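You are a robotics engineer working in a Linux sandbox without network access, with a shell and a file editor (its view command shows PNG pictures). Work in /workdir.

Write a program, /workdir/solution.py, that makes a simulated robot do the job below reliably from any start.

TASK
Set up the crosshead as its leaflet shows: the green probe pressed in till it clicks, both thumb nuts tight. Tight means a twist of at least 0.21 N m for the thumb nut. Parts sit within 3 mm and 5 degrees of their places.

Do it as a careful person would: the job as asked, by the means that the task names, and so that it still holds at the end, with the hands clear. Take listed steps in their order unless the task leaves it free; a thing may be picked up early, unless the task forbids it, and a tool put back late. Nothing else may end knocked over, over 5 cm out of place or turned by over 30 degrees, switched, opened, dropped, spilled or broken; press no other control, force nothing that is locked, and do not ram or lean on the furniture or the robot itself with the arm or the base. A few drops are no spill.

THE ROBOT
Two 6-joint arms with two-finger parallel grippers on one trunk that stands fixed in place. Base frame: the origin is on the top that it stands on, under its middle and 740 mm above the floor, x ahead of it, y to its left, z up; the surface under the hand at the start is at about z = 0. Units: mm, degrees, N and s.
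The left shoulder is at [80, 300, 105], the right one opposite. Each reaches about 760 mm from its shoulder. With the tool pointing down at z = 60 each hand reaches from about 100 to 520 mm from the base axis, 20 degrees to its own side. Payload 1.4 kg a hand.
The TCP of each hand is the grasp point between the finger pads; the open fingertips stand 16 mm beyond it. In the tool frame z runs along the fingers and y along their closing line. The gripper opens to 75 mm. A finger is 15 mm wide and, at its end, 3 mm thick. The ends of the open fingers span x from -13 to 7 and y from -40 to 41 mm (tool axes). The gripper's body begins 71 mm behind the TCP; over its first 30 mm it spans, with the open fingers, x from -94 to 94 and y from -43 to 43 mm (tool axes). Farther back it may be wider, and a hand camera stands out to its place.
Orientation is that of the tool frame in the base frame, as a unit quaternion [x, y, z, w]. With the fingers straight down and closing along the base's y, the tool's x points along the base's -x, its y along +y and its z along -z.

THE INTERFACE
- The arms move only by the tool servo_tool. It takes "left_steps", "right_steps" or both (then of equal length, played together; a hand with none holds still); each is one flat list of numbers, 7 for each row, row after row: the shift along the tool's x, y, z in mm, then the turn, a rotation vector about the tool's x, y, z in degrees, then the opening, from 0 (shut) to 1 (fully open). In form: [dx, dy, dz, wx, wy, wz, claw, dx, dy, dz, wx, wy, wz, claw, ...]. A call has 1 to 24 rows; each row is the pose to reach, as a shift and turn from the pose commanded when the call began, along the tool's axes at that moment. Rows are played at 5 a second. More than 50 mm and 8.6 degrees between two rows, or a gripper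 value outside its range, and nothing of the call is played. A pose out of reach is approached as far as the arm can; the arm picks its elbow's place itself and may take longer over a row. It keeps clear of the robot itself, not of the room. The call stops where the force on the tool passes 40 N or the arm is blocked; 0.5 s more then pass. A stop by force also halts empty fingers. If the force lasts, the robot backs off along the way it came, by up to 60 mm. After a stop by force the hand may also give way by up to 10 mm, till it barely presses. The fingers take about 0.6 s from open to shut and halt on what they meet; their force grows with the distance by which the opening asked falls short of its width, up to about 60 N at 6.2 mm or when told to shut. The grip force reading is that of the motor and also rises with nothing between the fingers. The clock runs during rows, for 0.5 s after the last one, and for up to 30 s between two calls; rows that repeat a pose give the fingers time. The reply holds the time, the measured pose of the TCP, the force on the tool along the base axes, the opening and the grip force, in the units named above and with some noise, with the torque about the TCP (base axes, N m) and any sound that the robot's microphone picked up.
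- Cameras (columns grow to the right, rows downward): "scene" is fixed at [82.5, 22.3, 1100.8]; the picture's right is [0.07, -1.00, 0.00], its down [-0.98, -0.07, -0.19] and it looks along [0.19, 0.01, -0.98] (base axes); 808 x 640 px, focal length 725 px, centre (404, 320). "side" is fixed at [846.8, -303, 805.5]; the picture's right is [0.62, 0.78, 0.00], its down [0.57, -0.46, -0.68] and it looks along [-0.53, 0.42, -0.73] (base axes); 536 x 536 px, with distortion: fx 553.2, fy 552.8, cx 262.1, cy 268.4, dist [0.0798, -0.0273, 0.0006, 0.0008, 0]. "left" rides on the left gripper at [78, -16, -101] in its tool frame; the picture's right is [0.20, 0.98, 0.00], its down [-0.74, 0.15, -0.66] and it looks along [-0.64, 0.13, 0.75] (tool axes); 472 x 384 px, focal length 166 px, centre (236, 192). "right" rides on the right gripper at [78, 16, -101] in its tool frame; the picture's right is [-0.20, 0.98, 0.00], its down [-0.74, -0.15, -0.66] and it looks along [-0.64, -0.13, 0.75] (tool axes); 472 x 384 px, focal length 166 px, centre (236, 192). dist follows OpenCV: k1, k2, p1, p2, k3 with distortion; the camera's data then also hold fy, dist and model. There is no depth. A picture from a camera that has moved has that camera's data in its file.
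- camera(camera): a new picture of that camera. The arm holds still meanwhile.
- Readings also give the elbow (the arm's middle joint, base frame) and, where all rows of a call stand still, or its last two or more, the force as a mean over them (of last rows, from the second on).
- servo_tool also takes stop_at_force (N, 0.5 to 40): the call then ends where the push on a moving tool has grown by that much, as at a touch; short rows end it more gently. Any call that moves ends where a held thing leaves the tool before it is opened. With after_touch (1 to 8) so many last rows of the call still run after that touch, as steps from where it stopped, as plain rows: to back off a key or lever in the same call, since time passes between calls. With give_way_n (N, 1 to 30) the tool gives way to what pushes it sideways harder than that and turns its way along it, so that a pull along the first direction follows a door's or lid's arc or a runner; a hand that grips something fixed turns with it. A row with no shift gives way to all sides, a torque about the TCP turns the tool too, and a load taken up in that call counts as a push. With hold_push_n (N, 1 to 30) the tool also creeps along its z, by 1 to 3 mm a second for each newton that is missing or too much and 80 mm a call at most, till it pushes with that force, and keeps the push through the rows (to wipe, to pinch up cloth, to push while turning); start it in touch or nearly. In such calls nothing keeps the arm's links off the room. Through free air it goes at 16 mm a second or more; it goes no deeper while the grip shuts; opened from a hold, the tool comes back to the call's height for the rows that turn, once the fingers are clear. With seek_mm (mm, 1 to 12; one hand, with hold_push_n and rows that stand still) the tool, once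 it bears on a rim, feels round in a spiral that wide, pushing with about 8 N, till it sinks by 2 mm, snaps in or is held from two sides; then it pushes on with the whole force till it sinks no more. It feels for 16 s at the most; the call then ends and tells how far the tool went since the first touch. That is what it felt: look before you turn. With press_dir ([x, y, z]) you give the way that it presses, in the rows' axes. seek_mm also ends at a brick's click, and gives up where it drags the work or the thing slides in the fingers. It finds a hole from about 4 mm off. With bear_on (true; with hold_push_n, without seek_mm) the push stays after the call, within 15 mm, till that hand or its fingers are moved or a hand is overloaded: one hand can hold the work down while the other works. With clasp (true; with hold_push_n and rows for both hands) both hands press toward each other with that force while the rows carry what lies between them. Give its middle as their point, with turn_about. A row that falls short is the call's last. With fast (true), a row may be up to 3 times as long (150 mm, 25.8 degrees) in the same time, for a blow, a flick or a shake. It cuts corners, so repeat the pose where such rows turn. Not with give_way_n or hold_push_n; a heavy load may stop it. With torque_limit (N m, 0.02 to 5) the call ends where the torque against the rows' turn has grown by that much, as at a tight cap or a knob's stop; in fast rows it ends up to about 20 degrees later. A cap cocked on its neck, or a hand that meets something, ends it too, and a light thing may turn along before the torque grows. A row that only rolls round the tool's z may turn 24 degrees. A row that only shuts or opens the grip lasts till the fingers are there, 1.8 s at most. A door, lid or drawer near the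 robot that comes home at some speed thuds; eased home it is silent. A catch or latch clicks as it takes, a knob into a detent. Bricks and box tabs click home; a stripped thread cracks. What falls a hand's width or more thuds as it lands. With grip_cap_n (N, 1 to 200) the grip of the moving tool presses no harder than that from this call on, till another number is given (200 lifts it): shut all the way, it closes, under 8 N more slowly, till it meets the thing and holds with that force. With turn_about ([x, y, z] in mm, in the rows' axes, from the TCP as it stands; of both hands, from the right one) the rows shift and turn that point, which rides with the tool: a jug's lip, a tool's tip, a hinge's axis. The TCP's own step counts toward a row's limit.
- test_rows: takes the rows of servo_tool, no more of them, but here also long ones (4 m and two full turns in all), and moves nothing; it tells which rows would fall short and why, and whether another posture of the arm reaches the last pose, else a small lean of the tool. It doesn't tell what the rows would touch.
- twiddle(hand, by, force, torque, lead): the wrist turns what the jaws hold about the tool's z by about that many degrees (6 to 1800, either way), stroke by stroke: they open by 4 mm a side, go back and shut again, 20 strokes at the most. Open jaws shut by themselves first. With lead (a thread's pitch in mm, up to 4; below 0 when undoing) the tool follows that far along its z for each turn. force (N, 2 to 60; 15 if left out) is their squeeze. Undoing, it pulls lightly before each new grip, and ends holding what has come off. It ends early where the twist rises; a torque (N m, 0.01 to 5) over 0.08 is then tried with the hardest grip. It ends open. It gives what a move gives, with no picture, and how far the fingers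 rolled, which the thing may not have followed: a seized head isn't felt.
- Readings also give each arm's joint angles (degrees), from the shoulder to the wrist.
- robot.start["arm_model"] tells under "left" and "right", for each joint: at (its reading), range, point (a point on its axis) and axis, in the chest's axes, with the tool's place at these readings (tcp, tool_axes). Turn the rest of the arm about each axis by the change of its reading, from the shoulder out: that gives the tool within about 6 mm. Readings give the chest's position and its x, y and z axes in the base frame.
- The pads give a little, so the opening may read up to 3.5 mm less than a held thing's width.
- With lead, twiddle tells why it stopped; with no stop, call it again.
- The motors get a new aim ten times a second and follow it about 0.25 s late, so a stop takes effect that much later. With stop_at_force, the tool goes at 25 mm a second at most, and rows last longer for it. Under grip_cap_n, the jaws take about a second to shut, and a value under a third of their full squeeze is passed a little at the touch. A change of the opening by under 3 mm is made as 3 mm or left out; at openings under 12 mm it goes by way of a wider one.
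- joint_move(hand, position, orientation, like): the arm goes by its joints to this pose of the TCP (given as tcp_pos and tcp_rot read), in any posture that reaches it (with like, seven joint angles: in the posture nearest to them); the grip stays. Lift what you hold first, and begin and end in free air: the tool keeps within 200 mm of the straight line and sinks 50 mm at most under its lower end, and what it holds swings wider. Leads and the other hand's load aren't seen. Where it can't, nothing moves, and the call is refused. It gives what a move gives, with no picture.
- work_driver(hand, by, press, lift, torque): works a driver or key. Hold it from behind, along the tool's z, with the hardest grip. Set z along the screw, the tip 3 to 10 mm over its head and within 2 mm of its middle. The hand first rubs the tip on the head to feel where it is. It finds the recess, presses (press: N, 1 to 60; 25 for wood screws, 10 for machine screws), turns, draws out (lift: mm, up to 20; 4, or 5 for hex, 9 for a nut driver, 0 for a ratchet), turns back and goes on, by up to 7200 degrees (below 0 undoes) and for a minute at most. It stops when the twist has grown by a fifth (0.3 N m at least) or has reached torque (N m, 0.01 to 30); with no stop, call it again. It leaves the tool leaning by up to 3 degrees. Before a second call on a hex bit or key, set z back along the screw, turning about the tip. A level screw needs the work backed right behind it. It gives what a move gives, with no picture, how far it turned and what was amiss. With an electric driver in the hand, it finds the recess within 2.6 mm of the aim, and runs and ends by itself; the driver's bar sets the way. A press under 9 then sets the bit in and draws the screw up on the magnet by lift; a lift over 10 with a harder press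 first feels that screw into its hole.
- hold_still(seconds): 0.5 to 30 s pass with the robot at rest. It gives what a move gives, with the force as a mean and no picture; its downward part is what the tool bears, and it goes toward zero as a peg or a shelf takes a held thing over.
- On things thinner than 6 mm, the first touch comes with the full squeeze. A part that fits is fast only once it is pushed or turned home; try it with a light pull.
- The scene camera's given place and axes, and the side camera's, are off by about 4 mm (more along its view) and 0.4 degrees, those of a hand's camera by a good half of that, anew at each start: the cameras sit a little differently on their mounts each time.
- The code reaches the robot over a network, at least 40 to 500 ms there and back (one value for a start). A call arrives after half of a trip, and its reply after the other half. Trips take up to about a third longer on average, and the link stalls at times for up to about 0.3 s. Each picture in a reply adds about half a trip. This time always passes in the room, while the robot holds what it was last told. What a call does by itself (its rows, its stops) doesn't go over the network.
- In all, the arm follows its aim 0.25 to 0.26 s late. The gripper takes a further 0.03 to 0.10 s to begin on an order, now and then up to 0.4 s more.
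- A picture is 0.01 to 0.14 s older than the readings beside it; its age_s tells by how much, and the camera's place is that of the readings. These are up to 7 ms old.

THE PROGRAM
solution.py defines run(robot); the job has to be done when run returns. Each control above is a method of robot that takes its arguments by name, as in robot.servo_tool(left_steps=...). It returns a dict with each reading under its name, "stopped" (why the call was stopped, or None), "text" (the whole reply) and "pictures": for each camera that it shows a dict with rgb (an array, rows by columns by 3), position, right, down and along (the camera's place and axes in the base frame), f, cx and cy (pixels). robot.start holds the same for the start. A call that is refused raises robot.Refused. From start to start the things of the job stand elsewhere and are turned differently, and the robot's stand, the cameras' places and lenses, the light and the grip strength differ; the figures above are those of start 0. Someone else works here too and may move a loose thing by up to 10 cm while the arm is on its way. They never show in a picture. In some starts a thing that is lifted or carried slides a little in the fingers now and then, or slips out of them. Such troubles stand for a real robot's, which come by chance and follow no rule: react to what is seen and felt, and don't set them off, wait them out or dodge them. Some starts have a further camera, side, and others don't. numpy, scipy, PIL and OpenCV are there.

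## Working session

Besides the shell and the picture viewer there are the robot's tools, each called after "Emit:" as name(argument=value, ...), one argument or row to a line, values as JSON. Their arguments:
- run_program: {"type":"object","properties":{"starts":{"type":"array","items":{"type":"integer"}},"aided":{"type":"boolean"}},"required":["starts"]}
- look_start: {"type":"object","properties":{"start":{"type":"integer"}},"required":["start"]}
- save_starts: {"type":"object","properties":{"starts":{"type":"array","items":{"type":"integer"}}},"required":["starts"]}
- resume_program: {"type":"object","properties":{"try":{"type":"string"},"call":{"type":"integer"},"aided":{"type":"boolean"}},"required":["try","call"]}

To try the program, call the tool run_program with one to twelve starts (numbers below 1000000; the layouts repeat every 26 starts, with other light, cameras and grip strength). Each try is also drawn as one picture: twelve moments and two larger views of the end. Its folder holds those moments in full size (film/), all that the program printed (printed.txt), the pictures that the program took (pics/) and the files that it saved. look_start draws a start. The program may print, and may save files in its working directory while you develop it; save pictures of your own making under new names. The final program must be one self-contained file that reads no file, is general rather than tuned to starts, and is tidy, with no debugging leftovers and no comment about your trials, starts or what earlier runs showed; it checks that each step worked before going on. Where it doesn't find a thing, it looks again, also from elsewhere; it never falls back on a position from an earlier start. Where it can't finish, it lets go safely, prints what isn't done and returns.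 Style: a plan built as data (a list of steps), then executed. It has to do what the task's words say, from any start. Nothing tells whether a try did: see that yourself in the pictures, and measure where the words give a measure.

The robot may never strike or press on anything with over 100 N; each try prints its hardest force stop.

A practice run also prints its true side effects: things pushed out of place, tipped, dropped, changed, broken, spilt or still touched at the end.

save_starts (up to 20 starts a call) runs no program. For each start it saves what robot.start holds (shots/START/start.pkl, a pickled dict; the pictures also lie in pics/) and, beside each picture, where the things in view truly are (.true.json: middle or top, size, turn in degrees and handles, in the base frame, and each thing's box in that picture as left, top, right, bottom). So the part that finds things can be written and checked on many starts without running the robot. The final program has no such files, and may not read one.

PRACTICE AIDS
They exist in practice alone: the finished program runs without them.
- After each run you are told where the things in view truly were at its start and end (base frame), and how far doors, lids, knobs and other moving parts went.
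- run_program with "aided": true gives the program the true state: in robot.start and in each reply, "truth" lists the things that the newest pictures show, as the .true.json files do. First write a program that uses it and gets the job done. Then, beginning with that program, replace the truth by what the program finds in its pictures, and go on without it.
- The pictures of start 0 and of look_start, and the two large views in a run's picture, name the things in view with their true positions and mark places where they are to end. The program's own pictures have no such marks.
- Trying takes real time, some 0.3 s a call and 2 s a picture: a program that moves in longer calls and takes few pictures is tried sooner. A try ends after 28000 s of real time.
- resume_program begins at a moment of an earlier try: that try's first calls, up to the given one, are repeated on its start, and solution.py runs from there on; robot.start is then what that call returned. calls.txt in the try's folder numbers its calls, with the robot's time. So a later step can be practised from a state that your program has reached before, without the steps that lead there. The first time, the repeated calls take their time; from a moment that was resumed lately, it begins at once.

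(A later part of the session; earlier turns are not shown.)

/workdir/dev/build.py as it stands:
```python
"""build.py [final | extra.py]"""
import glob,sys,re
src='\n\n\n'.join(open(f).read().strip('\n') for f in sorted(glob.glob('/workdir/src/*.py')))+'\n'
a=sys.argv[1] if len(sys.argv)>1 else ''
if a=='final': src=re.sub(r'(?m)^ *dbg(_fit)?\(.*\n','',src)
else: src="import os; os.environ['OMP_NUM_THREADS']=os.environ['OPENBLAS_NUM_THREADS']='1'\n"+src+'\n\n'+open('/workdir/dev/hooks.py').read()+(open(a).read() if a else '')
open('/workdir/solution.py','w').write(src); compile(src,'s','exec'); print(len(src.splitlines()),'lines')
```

```bash
cd /workdir && cat src/f_survey.py src/g_planning.py src/z_plan.py
```

```text
# ---------------------------------------------------------------- finding things by their colours

TABLE_COLOUR = np.array([0.66, 1.0, 0.83], np.float32)
STANDING, LYING = np.eye(4), pose(about(1, 84.5), (-29, 0, 4.6))
LEANING = pose(about(1, 36))


def ramp(x, low, high):
    return np.clip((x - low) / (high - low), 0, 1)


def colour_maps(view, covered=()):
    """How much each pixel looks like each material; spheres in `covered` blank out the arms."""
    r, g, b = np.moveaxis(view.rgb, -1, 0)
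    table = (g > 1.25 * r) & (g > 1.05 * b) & (g < 2 * r)
    typical = np.median(view.rgb[table], 0) if table.any() else 100 * TABLE_COLOUR
    r, g, b = np.moveaxis(view.rgb / typical * TABLE_COLOUR + 0.02, -1, 0)
    grey = (r + g + b) / 3
    solid, warm, blue = ramp(r / g, 0.74, 0.86), ramp(b / r, 0.9, 0.76), ramp(b / g, 1.15, 1.35)
    green = ramp(b / g, 0.74, 0.64) * ramp(r / g, 0.72, 0.6)
    plain = solid * (1 - warm) * (1 - blue)
    brightest = cv2.dilate(grey, np.ones((7, 7)))
    maps = {"solid": solid, "warm": warm * solid, "blue": blue, "green": green,
            "table": (1 - solid) * (1 - blue) * (1 - green),
            "steel": plain * ramp(grey, 0.6, 0.9), "black": solid * (1 - warm) * ramp(grey, 1.5, 1.2), "cold": 1 - warm * ramp(grey, 0.5, 1),
            "white": solid * ramp(b / r, 0.6, 0.72) * ramp(grey, 0.9, 1.2),
            "hole": ramp(grey / brightest, 0.85, 0.6), "shade": ramp(grey / brightest, 0.9, 0.75),
            "face": ramp(grey / brightest, 0.55, 0.75)}
    seen = np.ones(grey.shape, np.float32)
    for x, y, z, radius in covered:
        point = carry(inverse(view.T), (x, y, z))
        if point[2] > radius:
            cv2.circle(seen, np.round(view.pixels(point)).astype(int), int(radius * view.focal[0] / point[2]), 0, -1)
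    seen[[0, -1]] = seen[:, [0, -1]] = 0
    return {name: (m * seen + 0.5 * (1 - seen) * (name == "table")).astype(np.float32) for name, m in maps.items()}


def circles(z, *radii):
    return np.vstack([r * spokes(12) + z * UP for r in radii])


def lattice(xs, ys, zs):
    return np.array(list(itertools.product(xs, ys, zs)), float)


def border(z, a, b):
    return np.vstack([lattice((-a, a), np.linspace(-b, b, 5), [z]), lattice(np.linspace(-a, a, 5), (-b, b), [z])])


@dataclass
class Look:
    """How a thing looks when it rests in one way: zones of (material, points, share expected)."""

    kind: str
    zones: list
    rest: np.ndarray = field(default_factory=lambda: STANDING)
    yaws: tuple = (0,)
    stride: float = 1.2


LOOKS = [
    Look("sleeve", [("steel", circles(40, 17, 24), 1), ("table", circles(40, 32), 0.7), ("hole", circles(30, 1), 0.7)]),
    Look("guider", [("warm", circles(20, 7, 13), 0.9), ("table", circles(20, 20), 0.7), ("face", circles(20, 13), 0.9),
                    ("shade", circles(28, 5), 0.8)]),
    Look("ring", [("warm", circles(16, 18.5, 24), 1), ("table", circles(16, 32), 0.7), ("cold", circles(16, 4, 11), 0.8)]),
    Look("carrier", [("black", circles(22, 19, 24), 1), ("table", circles(14, 35), 0.9), ("shade", circles(22, 14), 0.4)]),
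    Look("die", [("steel", circles(17, 13), 0.9), ("steel", circles(26, 5), 0.9), ("table", circles(17, 21), 0.8)]),
    Look("heater", [("white", circles(58, 1, 5.5), 1), ("face", circles(58, 1), 1), ("table", circles(58, 12.5), 0.7)]),
    Look("probe", [("green", circles(46, 1, 4), 1), ("warm", circles(22, 13), 0.6)], flat(0, 0, 0, 22)),
    Look("plate", [("black", lattice((-53, -30, -18, 18, 30, 53), (-15, 15), [10]), 1), ("table", border(5, 64, 28), 0.9),
                   ("table", circles(5, 4), 0.8)], yaws=range(0, 180, 6), stride=3),
    Look("collar", [("steel", circles(9, 7.7), 0.9), ("hole", circles(9, 1), 1), ("table", circles(9, 15), 0.8)]),
    Look("nut", [("warm", circles(14, 7, 12), 1), ("face", circles(14, 7, 11), 1), ("hole", circles(14, 1), 1),
                 ("table", circles(14, 20), 0.7)]),
    Look("heater", [("white", lattice([-4], (-4, 4), (41, 47, 54)), 1), ("solid", lattice([-4], [0], (4, 12, 20, 28)), 0.8),
                    ("table", lattice([0], (-9.5, 9.5), (2, 12, 22)), 0.9), ("table", lattice([0], (-13, 13), (42, 54)), 0.9),
                    ("table", lattice([0], (-3, 3), (-6, 65)), 0.9)], LYING, range(0, 360, 8), 2),
]
BLOCK_LOOK = Look("block", [("steel", lattice((-52, -27, 27, 52), (-52, -25, 25, 52), [TOP]), 1), ("blue", border(10, 67, 79), 0.5),
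                            ("table", border(10, 100, 94), 0.8), ("face", border(TOP, 54, 54), 1)], yaws=range(0, 180, 5), stride=4)
RACK_LOOK = Look("rack", [("warm", lattice((-12, 12), np.linspace(-98, 98, 8), [44]), 1), ("table", border(30, 34, 116), 0.8)],
                 yaws=range(0, 180, 4), stride=5)
LEAFLET_LOOK = Look("leaflet", [("white", lattice([0], np.linspace(-200, 200, 9), (8, 50)), 0.8),
                                ("table", lattice([0], np.linspace(-200, 200, 9), (-10, -25)), 0.9),
                                ("table", lattice([0], (-235, -222, 222, 235), (5, 20, 35)), 0.9),
                                ("hole", lattice([0], np.linspace(-190, 190, 20), np.linspace(20, 160, 8)), 0.12)],
                    LEANING, range(0, 360, 3), 8)


def likeness(view, maps, look, places, yaw):
    """Of many places on the table, those where a thing of this look may stand, with their scores."""
    scores, eye = np.ones(len(places)), inverse(view.T)
    for material, points, share in look.zones:
        local = carry(flat(0, 0, yaw) @ look.rest, points) @ eye[:3, :3].T
        value = sample(maps[material], view.pixels(carry(eye, places)[:, None] + local)).mean(1) / share
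        scores = scores * (np.minimum(value, 1) + 0.1 * value) / 1.1
        places, scores = places[scores > 0.25], scores[scores > 0.25]
        if not len(places):
            break
    return places, scores


def spot(view, maps, look, count=8):
    """The best places for a look, as (score, pose), best first."""
    material, points, _ = look.zones[0]
    anchor = carry(look.rest, points[0])
    rows, columns = np.nonzero(maps[material] > 0.5)
    hits = view.on_level(np.c_[columns, rows].astype(float), anchor[2])
    hits = hits[(np.abs(hits[:, 0] - 350) < 550) & (np.abs(hits[:, 1]) < 1100)]
    cells = np.round(hits[:, :2] / look.stride) @ (1, 1j)
    hits = hits[np.unique(cells, return_index=True)[1]]
    hits = hits[near_table(view, maps, hits, look)]
    found = []
    for yaw in look.yaws if len(hits) else ():
        places, scores = likeness(view, maps, look, hits - about(2, yaw) @ anchor, yaw)
        found += [(score, place, yaw) for score, place in zip(scores, places)]
    best = []
    for score, place, yaw in sorted(found, key=lambda f: -f[0]):
        T = flat(place[0], place[1], yaw) @ look.rest
        if all(norm(T[:2, 3] - other[:2, 3]) > 15 for _, other in best):
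            best.append((score, T))
        if len(best) == count:
            break
    return best


def near_table(view, maps, points, look):
    """Which points show close enough to the table's colour to be the rim of a thing."""
    away = cv2.distanceTransform((maps["table"] < 0.9).astype(np.uint8), cv2.DIST_L2, 3)
    return sample(away, view.project(points)) * norm(points - view.T[:3, 3], axis=1) / view.focal[0] < 15 + 8 * look.stride


def blank(view, maps, thing):
    """Takes a known thing out of the colour maps."""
    points = thing.shape.hull[thing.shape.hull[:, 0] == 0] if thing.kind == "leaflet" else thing.shape.hull
    outline = cv2.convexHull(view.project(carry(thing.T, points[points[:, 2] != STUD_TOP] * 0.95)).astype(np.int32))
    for name, m in maps.items():
        cv2.fillConvexPoly(m, outline, 0.7 if name == "table" else 0)
# ---------------------------------------------------------------- planning grasps and ways

TILTS, HEADINGS = np.arange(-10.0, 66.0, 5.0), np.arange(0.0, 360.0, 10.0)
GRIPS = {  # width between the pads, height of the fingertips over the part's foot
    "sleeve": (54, 32), "guider": (30, 12), "ring": (54, 3), "carrier": (54, 8), "die": (32, 10.5),
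    "heater": (16, 40), "probe": (14, 30), "plate": (42, 2), "collar": (22, 2), "nut": (30, 5.5)}
CRUISE_FLOOR = 60.0


def grasp(kind, place, tilt, heading):
    """The tool's pose that holds an upright part standing at a place."""
    R = tool_turn(tilt, heading)
    height = GRIPS[kind][1] + 6.5 * np.abs(np.sin(np.radians(tilt)))
    return pose(R, place + np.asarray(height)[..., None] * UP - R @ (-1, 0, TIP))


def rate(arm, poses, opening, rise, things):
    """What it costs to work at tool poses and come to them from above; infinite where it cannot be done."""
    q = arm.posture(np.array([raised(poses, h) for h in (0, min(12, rise), (12 + rise) / 2, rise)]))
    slack = arm.chain.slack(q).min(0)
    costs, able = np.full(slack.shape, np.inf), slack > 2
    if able.any():
        q = q[:, able]
        gaps = clearance(arm.spheres(q, opening), things)
        cost = 25 / (slack[able] + 1) + np.maximum(11 - gaps[1:].min(0), 0) + (np.abs(q[0, :, 5]) + np.abs(q[0, :, 4] - 90)) / 90
        own = arm.chain.self_gap(q).min(0)
        costs[able] = np.where((gaps.min(0) > 0) & (own > -25), cost + np.maximum(25 - own, 0) / 4, np.inf)
    return costs


def grasp_costs(arm, kind, T, opening, rise, things):
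    """The headings with which to hold an upright part at a pose, and their costs for each tilt."""
    headings = bearing(T[:, 0]) + np.array([0.0, 180.0]) if kind == "plate" else HEADINGS
    return headings, rate(arm, grasp(kind, T[:3, 3], TILTS[:, None], headings), opening, rise, things)


def cruise_postures(arm, ends):
    """Postures high over the table to pass through between two others."""
    found = []
    for q in ends:
        reach = norm((arm.chain.forward(q)[:3, 3] - arm.chain.base)[:2])
        for radius, height in itertools.product((reach, 0.5 * reach + 90, 170), (150, 220, 300)):
            R = tool_turn(np.array([0, 10, 20, 30, 45, 60]), 0)
            options = arm.chain.backward(pose(R, arm.chain.base * (1, 1, 0) + (radius, 0, height)))
            found += [(q[0], *o[1:5], q[5]) for o in options[arm.chain.slack(options) > 4][:1]]
    return found


def route(arm, goal, things):
    """Postures that lead the arm and what it holds clear of the things to a goal."""
    nodes = np.array([arm.q, goal, *cruise_postures(arm, (arm.q, goal))])
    poses = arm.forward(nodes)
    load = None if arm.held is None else carry(arm.grip, arm.held.shape.hull)
    lengths = np.maximum(np.abs(nodes[:, None] - nodes).max(-1), norm(poses[:, None, :3, 3] - poses[:, :3, 3], axis=-1) / 4)
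    at_ends = np.minimum(clearance(arm.spheres(nodes[:2], arm.opening, load), things), arm.chain.self_gap(nodes[:2]))

    @functools.lru_cache(maxsize=None)
    def room(i, j):
        q = np.linspace(nodes[i], nodes[j], int(lengths[i, j] / 2.5) + 2)
        spheres, tool = arm.spheres(q, arm.opening, load), arm.forward(q)[:, None, :3, 3]
        away = norm(tool - poses[:2, :3, 3], axis=-1)
        aside = norm((tool - poses[:2, :3, 3])[..., :2], axis=-1).min(1)
        if ((spheres[..., 2] - spheres[..., 3]).min(1) < np.minimum(aside - 10, CRUISE_FLOOR)).any():
            return -1.0
        gaps = np.minimum(clearance(spheres, things), arm.chain.self_gap(q))
        return np.where(gaps < (at_ends - 2 + away / 8).min(1), gaps, 40).min()

    ways = [(0, *via, 1) for count in range(3) for via in itertools.permutations(range(2, len(nodes)), count)]
    ways.sort(key=lambda way: sum(lengths[leg] + 3 for leg in zip(way, way[1:])))
    for margin in (24, 14, 6):
        for way in ways:
            if all(room(*leg) > margin for leg in zip(way, way[1:])):
                return nodes[list(way[1:])]
    raise Trouble(f"no clear way for the {arm.side} arm")
# ---------------------------------------------------------------- the plan

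NUTS = [Seat("nut", (x, y, 140), 10, 22, 7) for x, y in STUDS]
PLAN = [
    (Job.fit, Seat("sleeve", (0, 0, 40), 30, 42)),
    (Job.fit, Seat("guider", (0, 0, 68.5), 11.5, 24)),
    (Job.fit, Seat("ring", (0, 0, 80), 8.5, 40)),
    (Job.fit, Seat("carrier", (0, 0, 90), 6, 32)),
    (Job.fit, Seat("die", (0, 0, 104), 8, 20)),
    *((Job.fit, Seat("heater", (x, y, 32.5), 37.5, 49)) for x, y in HEATER_HOLES),
    (Job.fit, Seat("probe", (*PROBE_HOLE, 46), 24, 35, 9)),
    (Job.fit, Seat("plate", (0, 0, 121), 29, 40)),
    *((Job.fit, Seat("collar", (x, y, 131), 19, 30)) for x, y in STUDS),
    *((action, nut) for nut in NUTS for action in (Job.fit, Job.run_down)),
    *((Job.tighten, nut) for nut in (NUTS[1], NUTS[0], NUTS[1])),
]


def run(robot):
    job = Job(robot)
    job.survey()
    for step in PLAN:
        job.perform(step)
    for arm in job.arms:
        job.park(arm)
```

```bash
cd /workdir && sed -n 1,300p src/h_job.py
```

```text
# ---------------------------------------------------------------- the job

PARKED = np.array([-130.0, 0, 70, 85, 90, 0])
PECKS = [(0, 0), (0, 0), (1.8, 0), (-1.8, 0), (0, 1.4), (0, -1.4), (3.6, 0), (-3.6, 0),
         (1.8, 1.4), (-1.8, -1.4), (1.8, -1.4), (-1.8, 1.4)]
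PITCH, NUT_GRIP = 1.25, 7.0  # the studs' thread; how much lower than for carrying a nut is gripped
TIGHT = 0.42  # N m, twice the least that is asked
CLICKS = {"snap", "click"}
PART_COUNTS = {"heater": 4, "collar": 2, "nut": 2}


@dataclass(frozen=True)
class Seat:
    """Where a part belongs in the block's frame. The other heights count from there."""

    kind: str
    place: tuple
    entry: float       # where the part meets its hole or stud
    rise: float        # where it hangs clear over everything
    rest: float = 0.0  # where it comes to rest before it is pressed or screwed home


@dataclass
class Hold:
    """A way to move a part: the arm, the fingers' tilt, and their heading at either end."""

    cost: float
    arm: Arm
    thing: Thing
    tilt: float
    take: float
    put: float


class Insertion:
    """Brings a held part over its seat, finds the way in by light touches, and pushes it home."""

    def __init__(self, job, seat, hold):
        self.job, self.seat, self.arm, self.block = job, seat, hold.arm, job.block.T
        turn = hold.put - bearing(job.frame(seat)[:, 0])
        self.turn = flat(0, 0, 180 * round(turn / 180) if seat.kind == "plate" else turn)

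    @property
    def frame(self):
        return self.job.frame(self.seat, self.block) @ self.turn

    @property
    def foot(self):
        return carry(inverse(self.frame), self.arm.foot)

    def aim(self, x, y, height):
        return self.frame @ flat(x, y, 0, height) @ inverse(self.arm.grip)

    def look(self, learn=False):
        view, self.block = self.job.see_block(self.arm, learn)
        return view

    def touch(self, x, y, reach):
        """Comes down at an offset from the seat, and follows the part down for as long as it sinks."""
        arm, seat = self.arm, self.seat
        if self.foot[2] < seat.entry + 2:
            arm.line(self.aim(*self.foot[:2], seat.entry + 5), 6, free=False)
        if norm(self.foot[:2] - (x, y)) > 1.5:
            arm.line(self.aim(x, y, seat.entry + 5))
        arm.settle(self.aim(x, y, seat.entry + 2.5), arm.grip[:3, 3])
        dbg("above", x, y, self.foot - seat.entry * UP)
        arm.line(self.aim(x, y, seat.entry - reach), 2, free=False)
        dbg("peck", self.foot - seat.entry * UP, arm.load(arm.foot))
        for _ in range(8):
            before = self.foot[2]
            if seat.rest + 1 < before < seat.entry - 3.5:
                stride = min(2 * (seat.entry - before), 20)
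                arm.line(self.aim(*self.foot[:2], max(before - stride, seat.rest - 3)), 4, free=False)
            if before - self.foot[2] < 2:
                arm.bear(arm.foot, 5)
            dbg("sank", self.foot - seat.entry * UP, arm.load(arm.foot))
            if before - self.foot[2] < 0.7:
                break

    def rock(self):
        """Works a part that sticks on its way down, by leaning it round under a firmer push."""
        arm = self.arm
        for side in [*spokes(4), 0 * UP]:
            arm.bear(arm.foot + 25 * side, 12)
            dbg("rocked", self.foot)
        arm.bear(arm.foot, 4)

    def press(self):
        arm, point = self.arm, self.arm.foot
        for force in (8, 12, 16, 20, 24, 28, 31, 34, 37, 37):
            if not arm.sounds & CLICKS:
                arm.bear(point, force)
                dbg("pressed", force, arm.foot - point, arm.load(point), arm.force)
        if not arm.sounds & CLICKS:
            raise Trouble("the probe does not click")

    def run(self):
        job, seat, arm = self.job, self.seat, self.arm
        job.travel(arm, self.aim(0, 0, seat.rise))
        job.check_grip(arm, self.look(learn=True))
        arm.line(self.aim(0, 0, seat.entry + 4), 4)
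        self.look()
        arm.sounds.clear()
        depth = seat.entry - seat.rest
        beside = [(0, 4.2)] if depth < 4 else []
        for count, (x, y) in enumerate(beside + PECKS):
            self.touch(x, y, 3.5 if count else 4.5)
            view = self.look()
            if seat.rest + 3 < self.foot[2] < seat.entry - 5:
                self.rock()
                view = self.look()
            dbg("stopped at", self.foot)
            if count >= len(beside) and (self.foot[2] < seat.rest + min(3.5, depth / 2) or arm.sounds & CLICKS):
                break
            job.check_grip(arm, view, self.frame[2, 3] + seat.entry if abs(self.foot[2] - seat.entry) < 5 else None)
            dbg("slid", self.foot - seat.entry * UP)
        else:
            raise Trouble(f"the {seat.kind} does not go in")
        if seat.kind == "probe":
            self.press()
        arm.bear(arm.foot, 1)
        dbg("seat", seat.kind, self.foot)


class Wrench:
    """A hand that stands over a nut and turns it in strokes about the upright, between two headings."""

    def __init__(self, arm, place, tilt, first, last):
        self.arm, self.place, self.tilt, self.first, self.last = arm, place, tilt, first, last
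        self.heading = (first + last) / 2

    @property
    def twist(self):
        return -self.arm.load(self.place)[5]

    def swing(self, heading, pace):
        headings = np.linspace(self.heading, heading, int(abs(heading - self.heading) / pace) + 2)[1:]
        self.heading = heading
        if self.arm.follow(self.arm.posture(grasp("nut", self.place, self.tilt, headings)), free=False, fast=True):
            raise Trouble("the hand slid off the nut")

    def regrip(self, force):
        """Lets go, swings back to the stroke's beginning and grips with a force."""
        self.arm.set_opening(46)
        self.swing(self.first, 22)
        self.arm.settle(grasp("nut", self.place, self.tilt, self.first), tolerance=1.5)
        self.arm.set_opening(0, grip_cap_n=force)
        if not 25 < self.arm.width < 32:
            raise Trouble("the fingers missed the nut")

    def turn(self, degrees, pace):
        """Turns clockwise as far as asked or as the stroke goes; returns how far."""
        degrees = min(degrees, self.heading - self.last)
        if degrees > 0:
            self.swing(self.heading - degrees, pace)
        return degrees

    def holds(self, torque):
        """Whether the nut comes to stand under a twist."""
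        self.regrip(200)
        still = 0
        for _ in range(25):
            before = self.arm.pose
            if self.arm.bear(self.place, 0, torque, rows=2):
                raise Trouble("the hand slid off the nut")
            gave = angle(before[:3, 1], self.arm.pose[:3, 1])
            self.heading -= gave
            dbg("twist", torque, gave, self.arm.width, self.arm.load(self.place), self.arm.reply[self.arm.side + "_wrist_torque"])
            still = still + 1 if gave < 0.35 and self.twist > 0.85 * torque else 0
            if still == 2 or self.heading < self.last:
                break
        self.arm.bear(self.place)
        return still == 2

    def leave(self):
        self.arm.set_opening(46)
        self.swing((self.first + self.last) / 2, 22)
        self.arm.withdraw(30)


def shifts(T, span, step, yaws=(0,)):
    """Poses round T on its level."""
    offsets = np.arange(-span, span + 0.1, step)
    turns = pose(about(2, np.array(yaws, float)) @ T[:3, :3], T[:3, 3])
    return (pose(p=lattice(offsets, offsets, [0]))[:, None] @ turns).reshape(-1, 4, 4)


class Job:
    def __init__(self, robot):
        self.robot = robot
        self.arms = [Arm(robot, side) for side in ("left", "right")]
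        self.things = [Thing("post", POST, np.eye(4))] + [Thing("base", ARM_BASE, flat(*a.chain.base[:2])) for a in self.arms]
        self.block, self.table, self.seated, self.turned, self.drag = None, None, {}, {}, {}

    def loose(self, kind):
        return [t for t in self.things if t.kind == kind and not t.fitted]

    def others(self, *things):
        return [t for t in self.things if t not in things]

    def solids(self, *things):
        """What may stand between a hand camera and these things."""
        return [(t.shape, t.T) for t in self.others(*things) if t.kind in (*SHAPES, "block", "rack")]

    # ------------------------------------------------------------ looking over the table

    def park(self, arm, swing=PARKED[0]):
        """Folds the arm high over its base and swings it out of the way."""
        folded, parked = np.r_[arm.q[0], PARKED[1:]], np.r_[swing, PARKED[1:]]
        if np.abs(arm.q - parked).max() < 3:
            return
        if np.abs(arm.q - folded).max() < 3:
            arm.sweep([parked])
        elif self.block is None:
            arm.sweep([np.r_[arm.q[0], min(arm.q[1], PARKED[1]), arm.q[2:]], folded, parked])
        else:
            folded[0] = min(folded[0], 20)
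            arm.sweep([*route(arm, folded, self.others(arm.held)), parked])

    def overview(self, camera="scene"):
        picture = self.robot.camera(camera=camera)["pictures"][camera]
        view = View(picture, camera_pose(picture))
        covered = []
        for arm in self.arms:
            shoulder, elbow, _, _ = arm.chain.links(arm.q)
            covered += [*arm.spheres(arm.q, OPENING), *((*p, 50) for p in np.linspace(shoulder, elbow, 6))]
        self.table = view, colour_maps(view, covered)
        return view, {name: m.copy() for name, m in self.table[1].items()}

    def find_fixtures(self, view, maps):
        for _, T in spot(view, maps, BLOCK_LOOK, 1):
            fits = [fit_shape(view, BLOCK, T @ flat(0, 0, yaw), np.array([5, 5, 0, 0, 0, 4]), reaches=(4, 3, 2, 1.5))
                    for yaw in (0, 90, 180, 270)]
            darkness = [sample(maps["hole"], view.project(carry(f.T, (*PROBE_HOLE, TOP)))[None])[0] for f in fits]
            dbg("block", [f.agreement for f in fits], darkness)
            fit = fits[int(np.argmax([f.agreement + 0.2 * dark for f, dark in zip(fits, darkness)]))]
            if fit.agreement > 0.5:
                self.block = Thing("block", BLOCK, fit.T, True)
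                self.things.append(self.block)
        for look, shape in ((RACK_LOOK, RACK), (LEAFLET_LOOK, LEAFLET)):
            for score, T in spot(view, maps, look, 1):
                dbg(look.kind, score, T[:2, 3], bearing(T[:, 0]))
                self.things.append(Thing(look.kind, shape, T, True))

    def find_parts(self, view, maps):
        """Adds the parts that a view shows and that are not yet known."""
        for thing in self.things:
            if thing.kind in ("block", "leaflet", "base"):
                blank(view, maps, thing)
        found = []
        for look in LOOKS:
            shape = SHAPES[look.kind]
            for score, T in spot(view, maps, look):
                if score > 0.5:
                    fit = fit_shape(view, shape, T, np.array([3, 3, 0, 0, 0, 5 * (len(look.yaws) > 1)]), pose(p=T[:3, 3]))
                    found.append((score * min(1, fit.agreement / 0.7) ** 0.5, Thing(look.kind, shape, fit.T)))
        for score, thing in sorted(found, key=lambda f: -f[0]):
            parts = [t for t in self.things if t.kind in SHAPES]
            apart = all(t.shape.distance(carry(inverse(t.T) @ thing.T, thing.shape.hull * 0.6)).min() > 0
                        and norm((t.place - thing.place)[:2]) > 15 for t in parts)
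            if score > 0.6 and apart and sum(t.kind == thing.kind for t in parts) < PART_COUNTS.get(thing.kind, 1):
                self.things.append(thing)
                dbg("found", thing.kind, score, thing.place)

    def survey(self):
        for arm in self.arms:
            self.park(arm)
        view, maps = self.overview()
        self.find_fixtures(view, maps)
        self.find_parts(view, maps)

    # ------------------------------------------------------------ looking closely

    def travel(self, arm, T):
        arm.sweep(route(arm, arm.posture(T), self.others(arm.held)))

    def locate(self, arm, view, thing, span):
        """Fits a thing's edges to a hand camera's view, searching `span` mm round its known place."""
        hiders = self.solids(thing, arm.held)
        hiders += [(arm.held.shape, arm.pose @ arm.grip)] if arm.held else []
        step = max(norm(view.T[:3, 3] - carry(thing.T, thing.shape.middle)) / view.focal[0], span / 14)
        yaws = (-4, 0, 4) if thing.kind in ("block", "plate") and span > 10 else (0,)
        lean = span / 6 if thing.kind == "block" else 1.0
        spread = np.array([span, span, min(span, 8), lean, lean, 4])
        fit = search_shape(view, thing.shape, thing.T, spread, shifts(thing.T, span, step, yaws), others=hiders,
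                           reaches=(4, 3, 2, 1.5, 1.5) if span > 20 else (3, 2, 1.5, 1.5))
        dbg_fit("locate " + thing.kind, view, thing.shape, fit, hiders)
        return fit

    def viewpoints(self, arm, point, distances):
        """Safe postures from which the hand camera sees a point."""
        R = tool_turn(np.array([5.0, 20, 35, 50])[:, None], np.arange(0, 360, 20.0)).reshape(-1, 1, 3, 3)
        aims = lattice((15, 70), (-35, 35), distances)
        q = arm.posture(pose(R, point - (R @ aims[..., None])[..., 0])).reshape(-1, 6)
        q = q[(arm.chain.slack(q) > 6) & (arm.chain.self_gap(q) > 25)]
        return q[clearance(arm.spheres(q, OPENING), self.things) > 32]

    def calibrate(self, arm):
        """Learns how the arm truly moves from views of the block."""
        top = carry(self.block.T, TOP * UP)
```

```bash
cd /workdir && sed -n 300,600p src/h_job.py
```

```text
        top = carry(self.block.T, TOP * UP)
        options = self.viewpoints(arm, top, (130, 180))
        if len(options) < 12:
            options = self.viewpoints(arm, top, (130, 180, 230, 280))
        chosen = [options[norm(options - np.median(options, 0), axis=1).argmin()]]
        while len(chosen) < 6:
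            chosen.append(options[norm((options[:, None] - chosen) * (2, 1.5, 1, 1, 1, 0.5), axis=-1).min(1).argmax()])
        mounted = False
        for q in [chosen[0], *sorted(chosen[1:], key=lambda q: q[5])]:
            arm.sweep(route(arm, q, self.things))
            view = arm.look()
            mounted = mounted or arm.find_mount(view)
            fit = self.locate(arm, view, self.block, 36 if not arm.sightings else 15)
            if fit.agreement > 0.55:
                arm.calibrate(view, self.block, fit)
                dbg("calibrated", arm.side, arm.offsets, 100 * (arm.gains - 1), untwist(arm.stand), arm.mount[:3, 3])
        if len(arm.sightings) < 3:
            raise Trouble(f"the {arm.side} hand's camera does not find the block")

    def sight(self, arm, thing, landmark, span):
        """Looks at a loose part and notes where it stands."""
        view = arm.look()
        fit = self.locate(arm, view, thing, span)
        if fit.agreement < 0.5:
            raise Trouble(f"the {thing.kind} is not where it was")
        seen = inverse(view.T) @ fit.T
        arm.calibrate(view, landmark, fit)
        start = view.T @ seen
        fit = fit_shape(view, thing.shape, thing.T, np.array([10, 10, 0.05, 0, 0, 6 * (thing.kind == "plate")]), start=start)
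        dbg("sighted", thing.kind, start[:3, 3], fit.T[:3, 3], fit.agreement)
        thing.T = fit.T

    def check_grip(self, arm, view, level=None):
        """Sees how the part lies in the fingers; `level` is the height that its foot rests on, if it does."""
        T, shape, (width, height) = arm.pose @ arm.grip, arm.held.shape, GRIPS[arm.held.kind]
        view.hiders, others = [(Jaws(width + 3), arm.pose)], self.solids(arm.held)
        pivot, spread = T @ flat(0, 0, 0, height + 3), np.array([2.5, 0.7, 1, 0.5, 0.7, 0.5])
        if level is not None:
            ray = unit(arm.foot - view.T[:3, 3])
            pivot = T = shifted(T, ray * np.clip((level - arm.foot[2]) / ray[2], -6, 6))
            spread = np.array([3, 0.7, 0.1, 0.5, 1, 0.5])
        fit = search_shape(view, shape, T, spread, shifts(T, 3.2, 0.8), pivot=pivot, others=others)
        dbg_fit("grip " + arm.held.kind, view, shape, fit, others)
        if fit.agreement < 0.65 and level is None:
            slides = np.array([pivot @ twist((x, 0, z, 0, turn, 0)) @ inverse(pivot) @ T
                               for x, z, turn in lattice(range(-8, 9), range(-9, 10), range(-24, 25, 4))])
            slid = search_shape(view, shape, T, np.array([4, 1, 4, 1, 10, 1]), slides, tries=5, pivot=pivot, others=others)
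            dbg_fit("slid " + arm.held.kind, view, shape, slid, others)
            fit = slid if slid.agreement > fit.agreement + 0.15 else fit
        arm.grip = inverse(arm.pose) @ (fit.T if fit.agreement > 0.45 else T)

    # ------------------------------------------------------------ taking and placing

    def frame(self, seat, block=None):
        return (self.block.T if block is None else block) @ flat(*seat.place[:2], 90, seat.place[2])

    def choose(self, seat):
        """The best way to bring one of the loose parts to a seat."""
        width, goal, options = GRIPS[seat.kind][0], self.frame(seat), []
        for arm in self.arms:
            put = grasp_costs(arm, seat.kind, goal, width + 8, seat.rise, self.things)
            for thing in self.loose(seat.kind):
                take = grasp_costs(arm, seat.kind, thing.T, min(width + 16, OPENING), lift_height(thing), self.others(thing))
                options.append((arm, thing, take, put))
        for _ in range(60 * bool(options)):
            totals = np.array([take[1].min(1) + put[1].min(1) + np.abs(TILTS - 10) / 10 for _, _, take, put in options])
            k, i = np.unravel_index(totals.argmin(), totals.shape)
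            if np.isinf(totals[k, i]):
                break
            arm, thing, take, put = options[k]
            chosen = []
            for (headings, costs), T in ((take, thing.T), (put, goal)):
                j = costs[i].argmin()
                if arm.reaches(grasp(seat.kind, T[:3, 3], TILTS[i], headings[j])):
                    chosen.append(headings[j])
                else:
                    costs[i, j] = np.inf
            if len(chosen) == 2:
                return Hold(totals[k, i], arm, thing, TILTS[i], *chosen)
        raise Trouble(f"no way to take the {seat.kind}")

    def take(self, hold):
        arm, thing = hold.arm, hold.thing
        width = GRIPS[thing.kind][0]
        landmark = Thing(thing.kind, thing.shape, thing.T)

        def aim():
            heading = hold.take
            if thing.kind == "plate":
                heading += (bearing(thing.T[:, 0]) - heading + 90) % 180 - 90
            return grasp(thing.kind, thing.place, hold.tilt, heading), heading

        arm.opening = OPENING
        T, _ = aim()
        near = raised(T, lift_height(thing))
        postures = arm.posture(np.array([shifted(T, (*side, 0) + up * UP) for up in (95, 75, 55)
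                                         for side in [*(70 * spokes(8)[:, :2]), *(40 * spokes(8)[:, :2])]]))
        postures = postures[(arm.chain.slack(postures) > 3) & (arm.chain.self_gap(postures) > 25)]
        local = carry(inverse(arm.mount), (inverse(arm.forward(postures)) @ np.r_[thing.place, 1])[:, :3])
        postures = postures[(clearance(arm.spheres(postures, OPENING), self.things) > 22)
                            & (local[:, 1] / local[:, 2] < -0.25) & (local[:, 1] / local[:, 2] > -0.9)]
        if len(postures):
            arm.sweep(route(arm, postures[0], self.things))
            self.sight(arm, thing, landmark, 18)
        self.travel(arm, raised(aim()[0], lift_height(thing)))
        arm.set_opening(width + 16)
        self.sight(arm, thing, landmark, 6 if len(postures) else 15)
        T, heading = aim()
        arm.settle(raised(T, lift_height(thing) - 6), tolerance=1.5)
        arm.line(raised(T, 4), 6)
        arm.settle(T, tolerance=1)
        dbg("at grasp", untwist(inverse(T) @ arm.pose), arm.force)
        arm.set_opening(0, grip_cap_n=200)
        dbg("shut", arm.width, arm.reply[arm.side + "_finger_force"], untwist(inverse(T) @ arm.pose), arm.force)
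        if not width - 4.5 < arm.width < width + 1.5:
            raise Trouble(f"the fingers missed the {thing.kind}")
        arm.held, arm.grip = thing, inverse(arm.pose) @ flat(*thing.place[:2], heading, thing.place[2])
        arm.grip = shifted(arm.grip, (0, -carry(arm.grip, GRIPS[thing.kind][1] * UP)[1], 0))
        arm.line(raised(arm.pose, lift_height(thing)), 8)
        self.check_grip(arm, arm.look())

    def see_block(self, arm, learn=True):
        """Where the block stands for this arm in this posture."""
        view = arm.look()
        fit = self.locate(arm, view, self.block, 6)
        if fit.agreement > 0.5 and learn:
            arm.calibrate(view, self.block, fit)
            fit = self.locate(arm, view, self.block, 3)
        return view, fit.T if fit.agreement > 0.5 else self.block.T

    def set_down(self, arm, places):
        """Stands the held part at the first of some free places that the arm gets to."""
        thing, headings = arm.held, HEADINGS
        for place in places:
            stands = pose(about(2, headings), place)
            costs = rate(arm, stands @ inverse(arm.grip), GRIPS[thing.kind][0] + 12, lift_height(thing), self.others(thing))
            T = stands[costs.argmin()]
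            if costs.min() < 25 and arm.reaches(T @ inverse(arm.grip)):
                break
        else:
            raise Trouble(f"no place to set the {thing.kind} down")
        self.travel(arm, raised(T, lift_height(thing)) @ inverse(arm.grip))
        self.check_grip(arm, arm.look())
        arm.line(raised(T, 5) @ inverse(arm.grip), 6)
        arm.line(raised(T, -4) @ inverse(arm.grip), 2, free=False)
        arm.bear(arm.foot, 1.5)
        thing.T, arm.held = shifted(T, (arm.foot - place) * (1, 1, 0)), None
        arm.set_opening(GRIPS[thing.kind][0] + 12)
        arm.withdraw(lift_height(thing))

    def free_places(self, thing):
        """Bare places on the table, the roomiest first."""
        places = lattice(range(130, 540, 25), range(-550, 551, 25), [0])
        view, maps = self.table
        ring = places[:, None] + circles(0, 0, thing.shape.radius, thing.shape.radius + 20)
        places = places[sample(maps["table"], view.project(ring)).min(1) > 0.6]
        room = np.min([t.shape.distance(carry(inverse(t.T), places + 5 * UP)) for t in self.others(thing)], 0) - thing.shape.radius
        return places[np.argsort(-room)[:(room > 25).sum()]]

    def fit(self, seat):
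        """Takes a part and sets it in its seat."""
        hold = self.choose(seat)
        if not hold.arm.sightings:
            self.clear_way(hold.arm)
            hold = self.choose(seat)
        arm, thing = hold.arm, hold.thing
        dbg("hold", seat.kind, seat.place, arm.side, hold.cost, hold.tilt, hold.take, hold.put)
        self.clear_way(arm)
        self.take(hold)
        Insertion(self, seat, hold).run()
        thing.T, thing.fitted = self.frame(seat) @ flat(0, 0, 0, seat.rest * (seat.kind == "nut")), True
        self.seated[seat] = thing
        arm.held = None
        arm.set_opening(GRIPS[seat.kind][0] + 8)
        arm.withdraw(seat.rise - seat.rest + 5)
        view, block = self.see_block(arm, learn=False)
        fit = self.locate(arm, view, thing, 4)
        dbg("verified", seat.kind, fit.agreement, fit.count, carry(inverse(self.frame(seat, block)), fit.T[:3, 3]))

    # ------------------------------------------------------------ turning the nuts

    def strokes(self, seat):
        """The arm, the tilt and the headings, clockwise, of the longest stroke that turns a nut."""
        place, found = self.frame(seat)[:3, 3] - NUT_GRIP * UP, []
        for arm in self.arms:
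            headings = bearing(place - arm.chain.base) + np.arange(110, -111, -5.0)
            costs = rate(arm, grasp("nut", place, TILTS[:, None], headings), 46, 4, self.others(self.seated[seat]))
            for tilt, row in zip(TILTS, costs):
                for able, run in itertools.groupby(zip(row < 12, headings), key=lambda pair: pair[0]):
                    run = [heading for _, heading in run]
                    found += [(min(5 * len(run), 165) - 2 * abs(tilt), arm, tilt, run)] * int(able)
        if not found:
            raise Trouble("no way to turn the nut")
        _, arm, tilt, run = max(found, key=lambda f: f[0])
        spare = max(len(run) - 33, 0) // 2
        return arm, tilt, run[spare], run[-1 - spare]

    def straddle(self, seat):
        """Sets open fingers round a nut."""
        arm, tilt, first, last = self.strokes(seat)
        dbg("strokes", arm.side, tilt, first, last)
        self.clear_way(arm)
        arm.opening = 46
        above = raised(grasp("nut", self.frame(seat)[:3, 3], tilt + np.arange(0, 25, 5.0), (first + last) / 2), 23)
        self.travel(arm, above[np.argmax(arm.chain.slack(arm.posture(above)) > 3)])
        place = self.frame(seat, self.see_block(arm)[1])[:3, 3] - NUT_GRIP * UP
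        wrench = Wrench(arm, place, tilt, first, last)
        arm.line(grasp("nut", place, tilt, wrench.heading), 6)
        return wrench

    def run_down(self, seat):
        """Screws a nut down till it almost touches, so that the plate stays level."""
        wrench, twists = self.straddle(seat), []
        needed = (seat.rest - 0.5) / PITCH * 360
        while (left := needed - self.turned.get(seat, 0)) > 5:
            wrench.regrip(20)
            self.turned[seat] = self.turned.get(seat, 0) + wrench.turn(left, 14)
            twists.append(wrench.twist)
            dbg("stroke", self.turned[seat], wrench.arm.width, wrench.arm.load(wrench.place), wrench.arm.reply[wrench.arm.side + "_wrist_torque"])
        self.drag[seat] = float(np.median(twists))
        self.seated[seat].T = self.frame(seat)
        wrench.leave()
        view, block = self.see_block(wrench.arm, learn=False)
        fit = self.locate(wrench.arm, view, self.seated[seat], 4)
        dbg("verified", "run down", fit.agreement, fit.count, carry(inverse(self.frame(seat, block)), fit.T[:3, 3]))

    def tighten(self, seat):
        """Turns a nut on till it holds the full twist without giving way."""
        wrench, drag = self.straddle(seat), self.drag[seat]
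        for _ in range(12):
            wrench.regrip(28)
            while wrench.turn(30, 8) and wrench.twist < drag + 0.11:
                dbg("snug", wrench.heading, wrench.twist, wrench.arm.reply[wrench.arm.side + "_wrist_torque"])
            dbg("snug", wrench.heading, wrench.twist, wrench.arm.reply[wrench.arm.side + "_wrist_torque"])
            if wrench.twist >= drag + 0.11 and wrench.holds(TIGHT + min(drag, 0.2)):
                return wrench.leave()
        raise Trouble("the nut does not come tight")

    # ------------------------------------------------------------ running the plan

    def clear_way(self, worker):
        for arm in self.arms:
            if arm is not worker:
                self.park(arm)
        if not worker.sightings:
            self.calibrate(worker)

    def refind(self):
        """Forgets the loose parts and looks for them anew."""
        for arm in self.arms:
            self.park(arm)
        self.things = [t for t in self.things if t.fitted or t.kind not in SHAPES]
        self.find_parts(*self.overview())

    def recover(self):
        """Frees the hands."""
        for arm in self.arms:
            if arm.held and arm.width > GRIPS[arm.held.kind][0] - 6:
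                arm.withdraw(45)
                places = self.free_places(arm.held)
                self.set_down(arm, sorted(places, key=lambda p: abs(norm(p - arm.chain.base) - 380) // 60))
            elif np.abs(arm.q - PARKED).max() > 4:
                arm.held = None
                arm.set_opening(arm.width + 14)
                arm.withdraw(40)
        self.refind()

    def perform(self, step):
        action, seat = step
        for _ in range(4):
            try:
                return action(self, seat)
            except Trouble as trouble:
                dbg("TROUBLE", trouble)
                self.recover()
        raise Trouble("given up")


def lift_height(thing):
    """How far the fingers rise from a grasp to stand clear over the part."""
    return max(thing.shape.height - GRIPS[thing.kind][1], thing.place[2]) + 14
```

```bash
cd /workdir && python dev/build.py
```

```text
1681 lines
```

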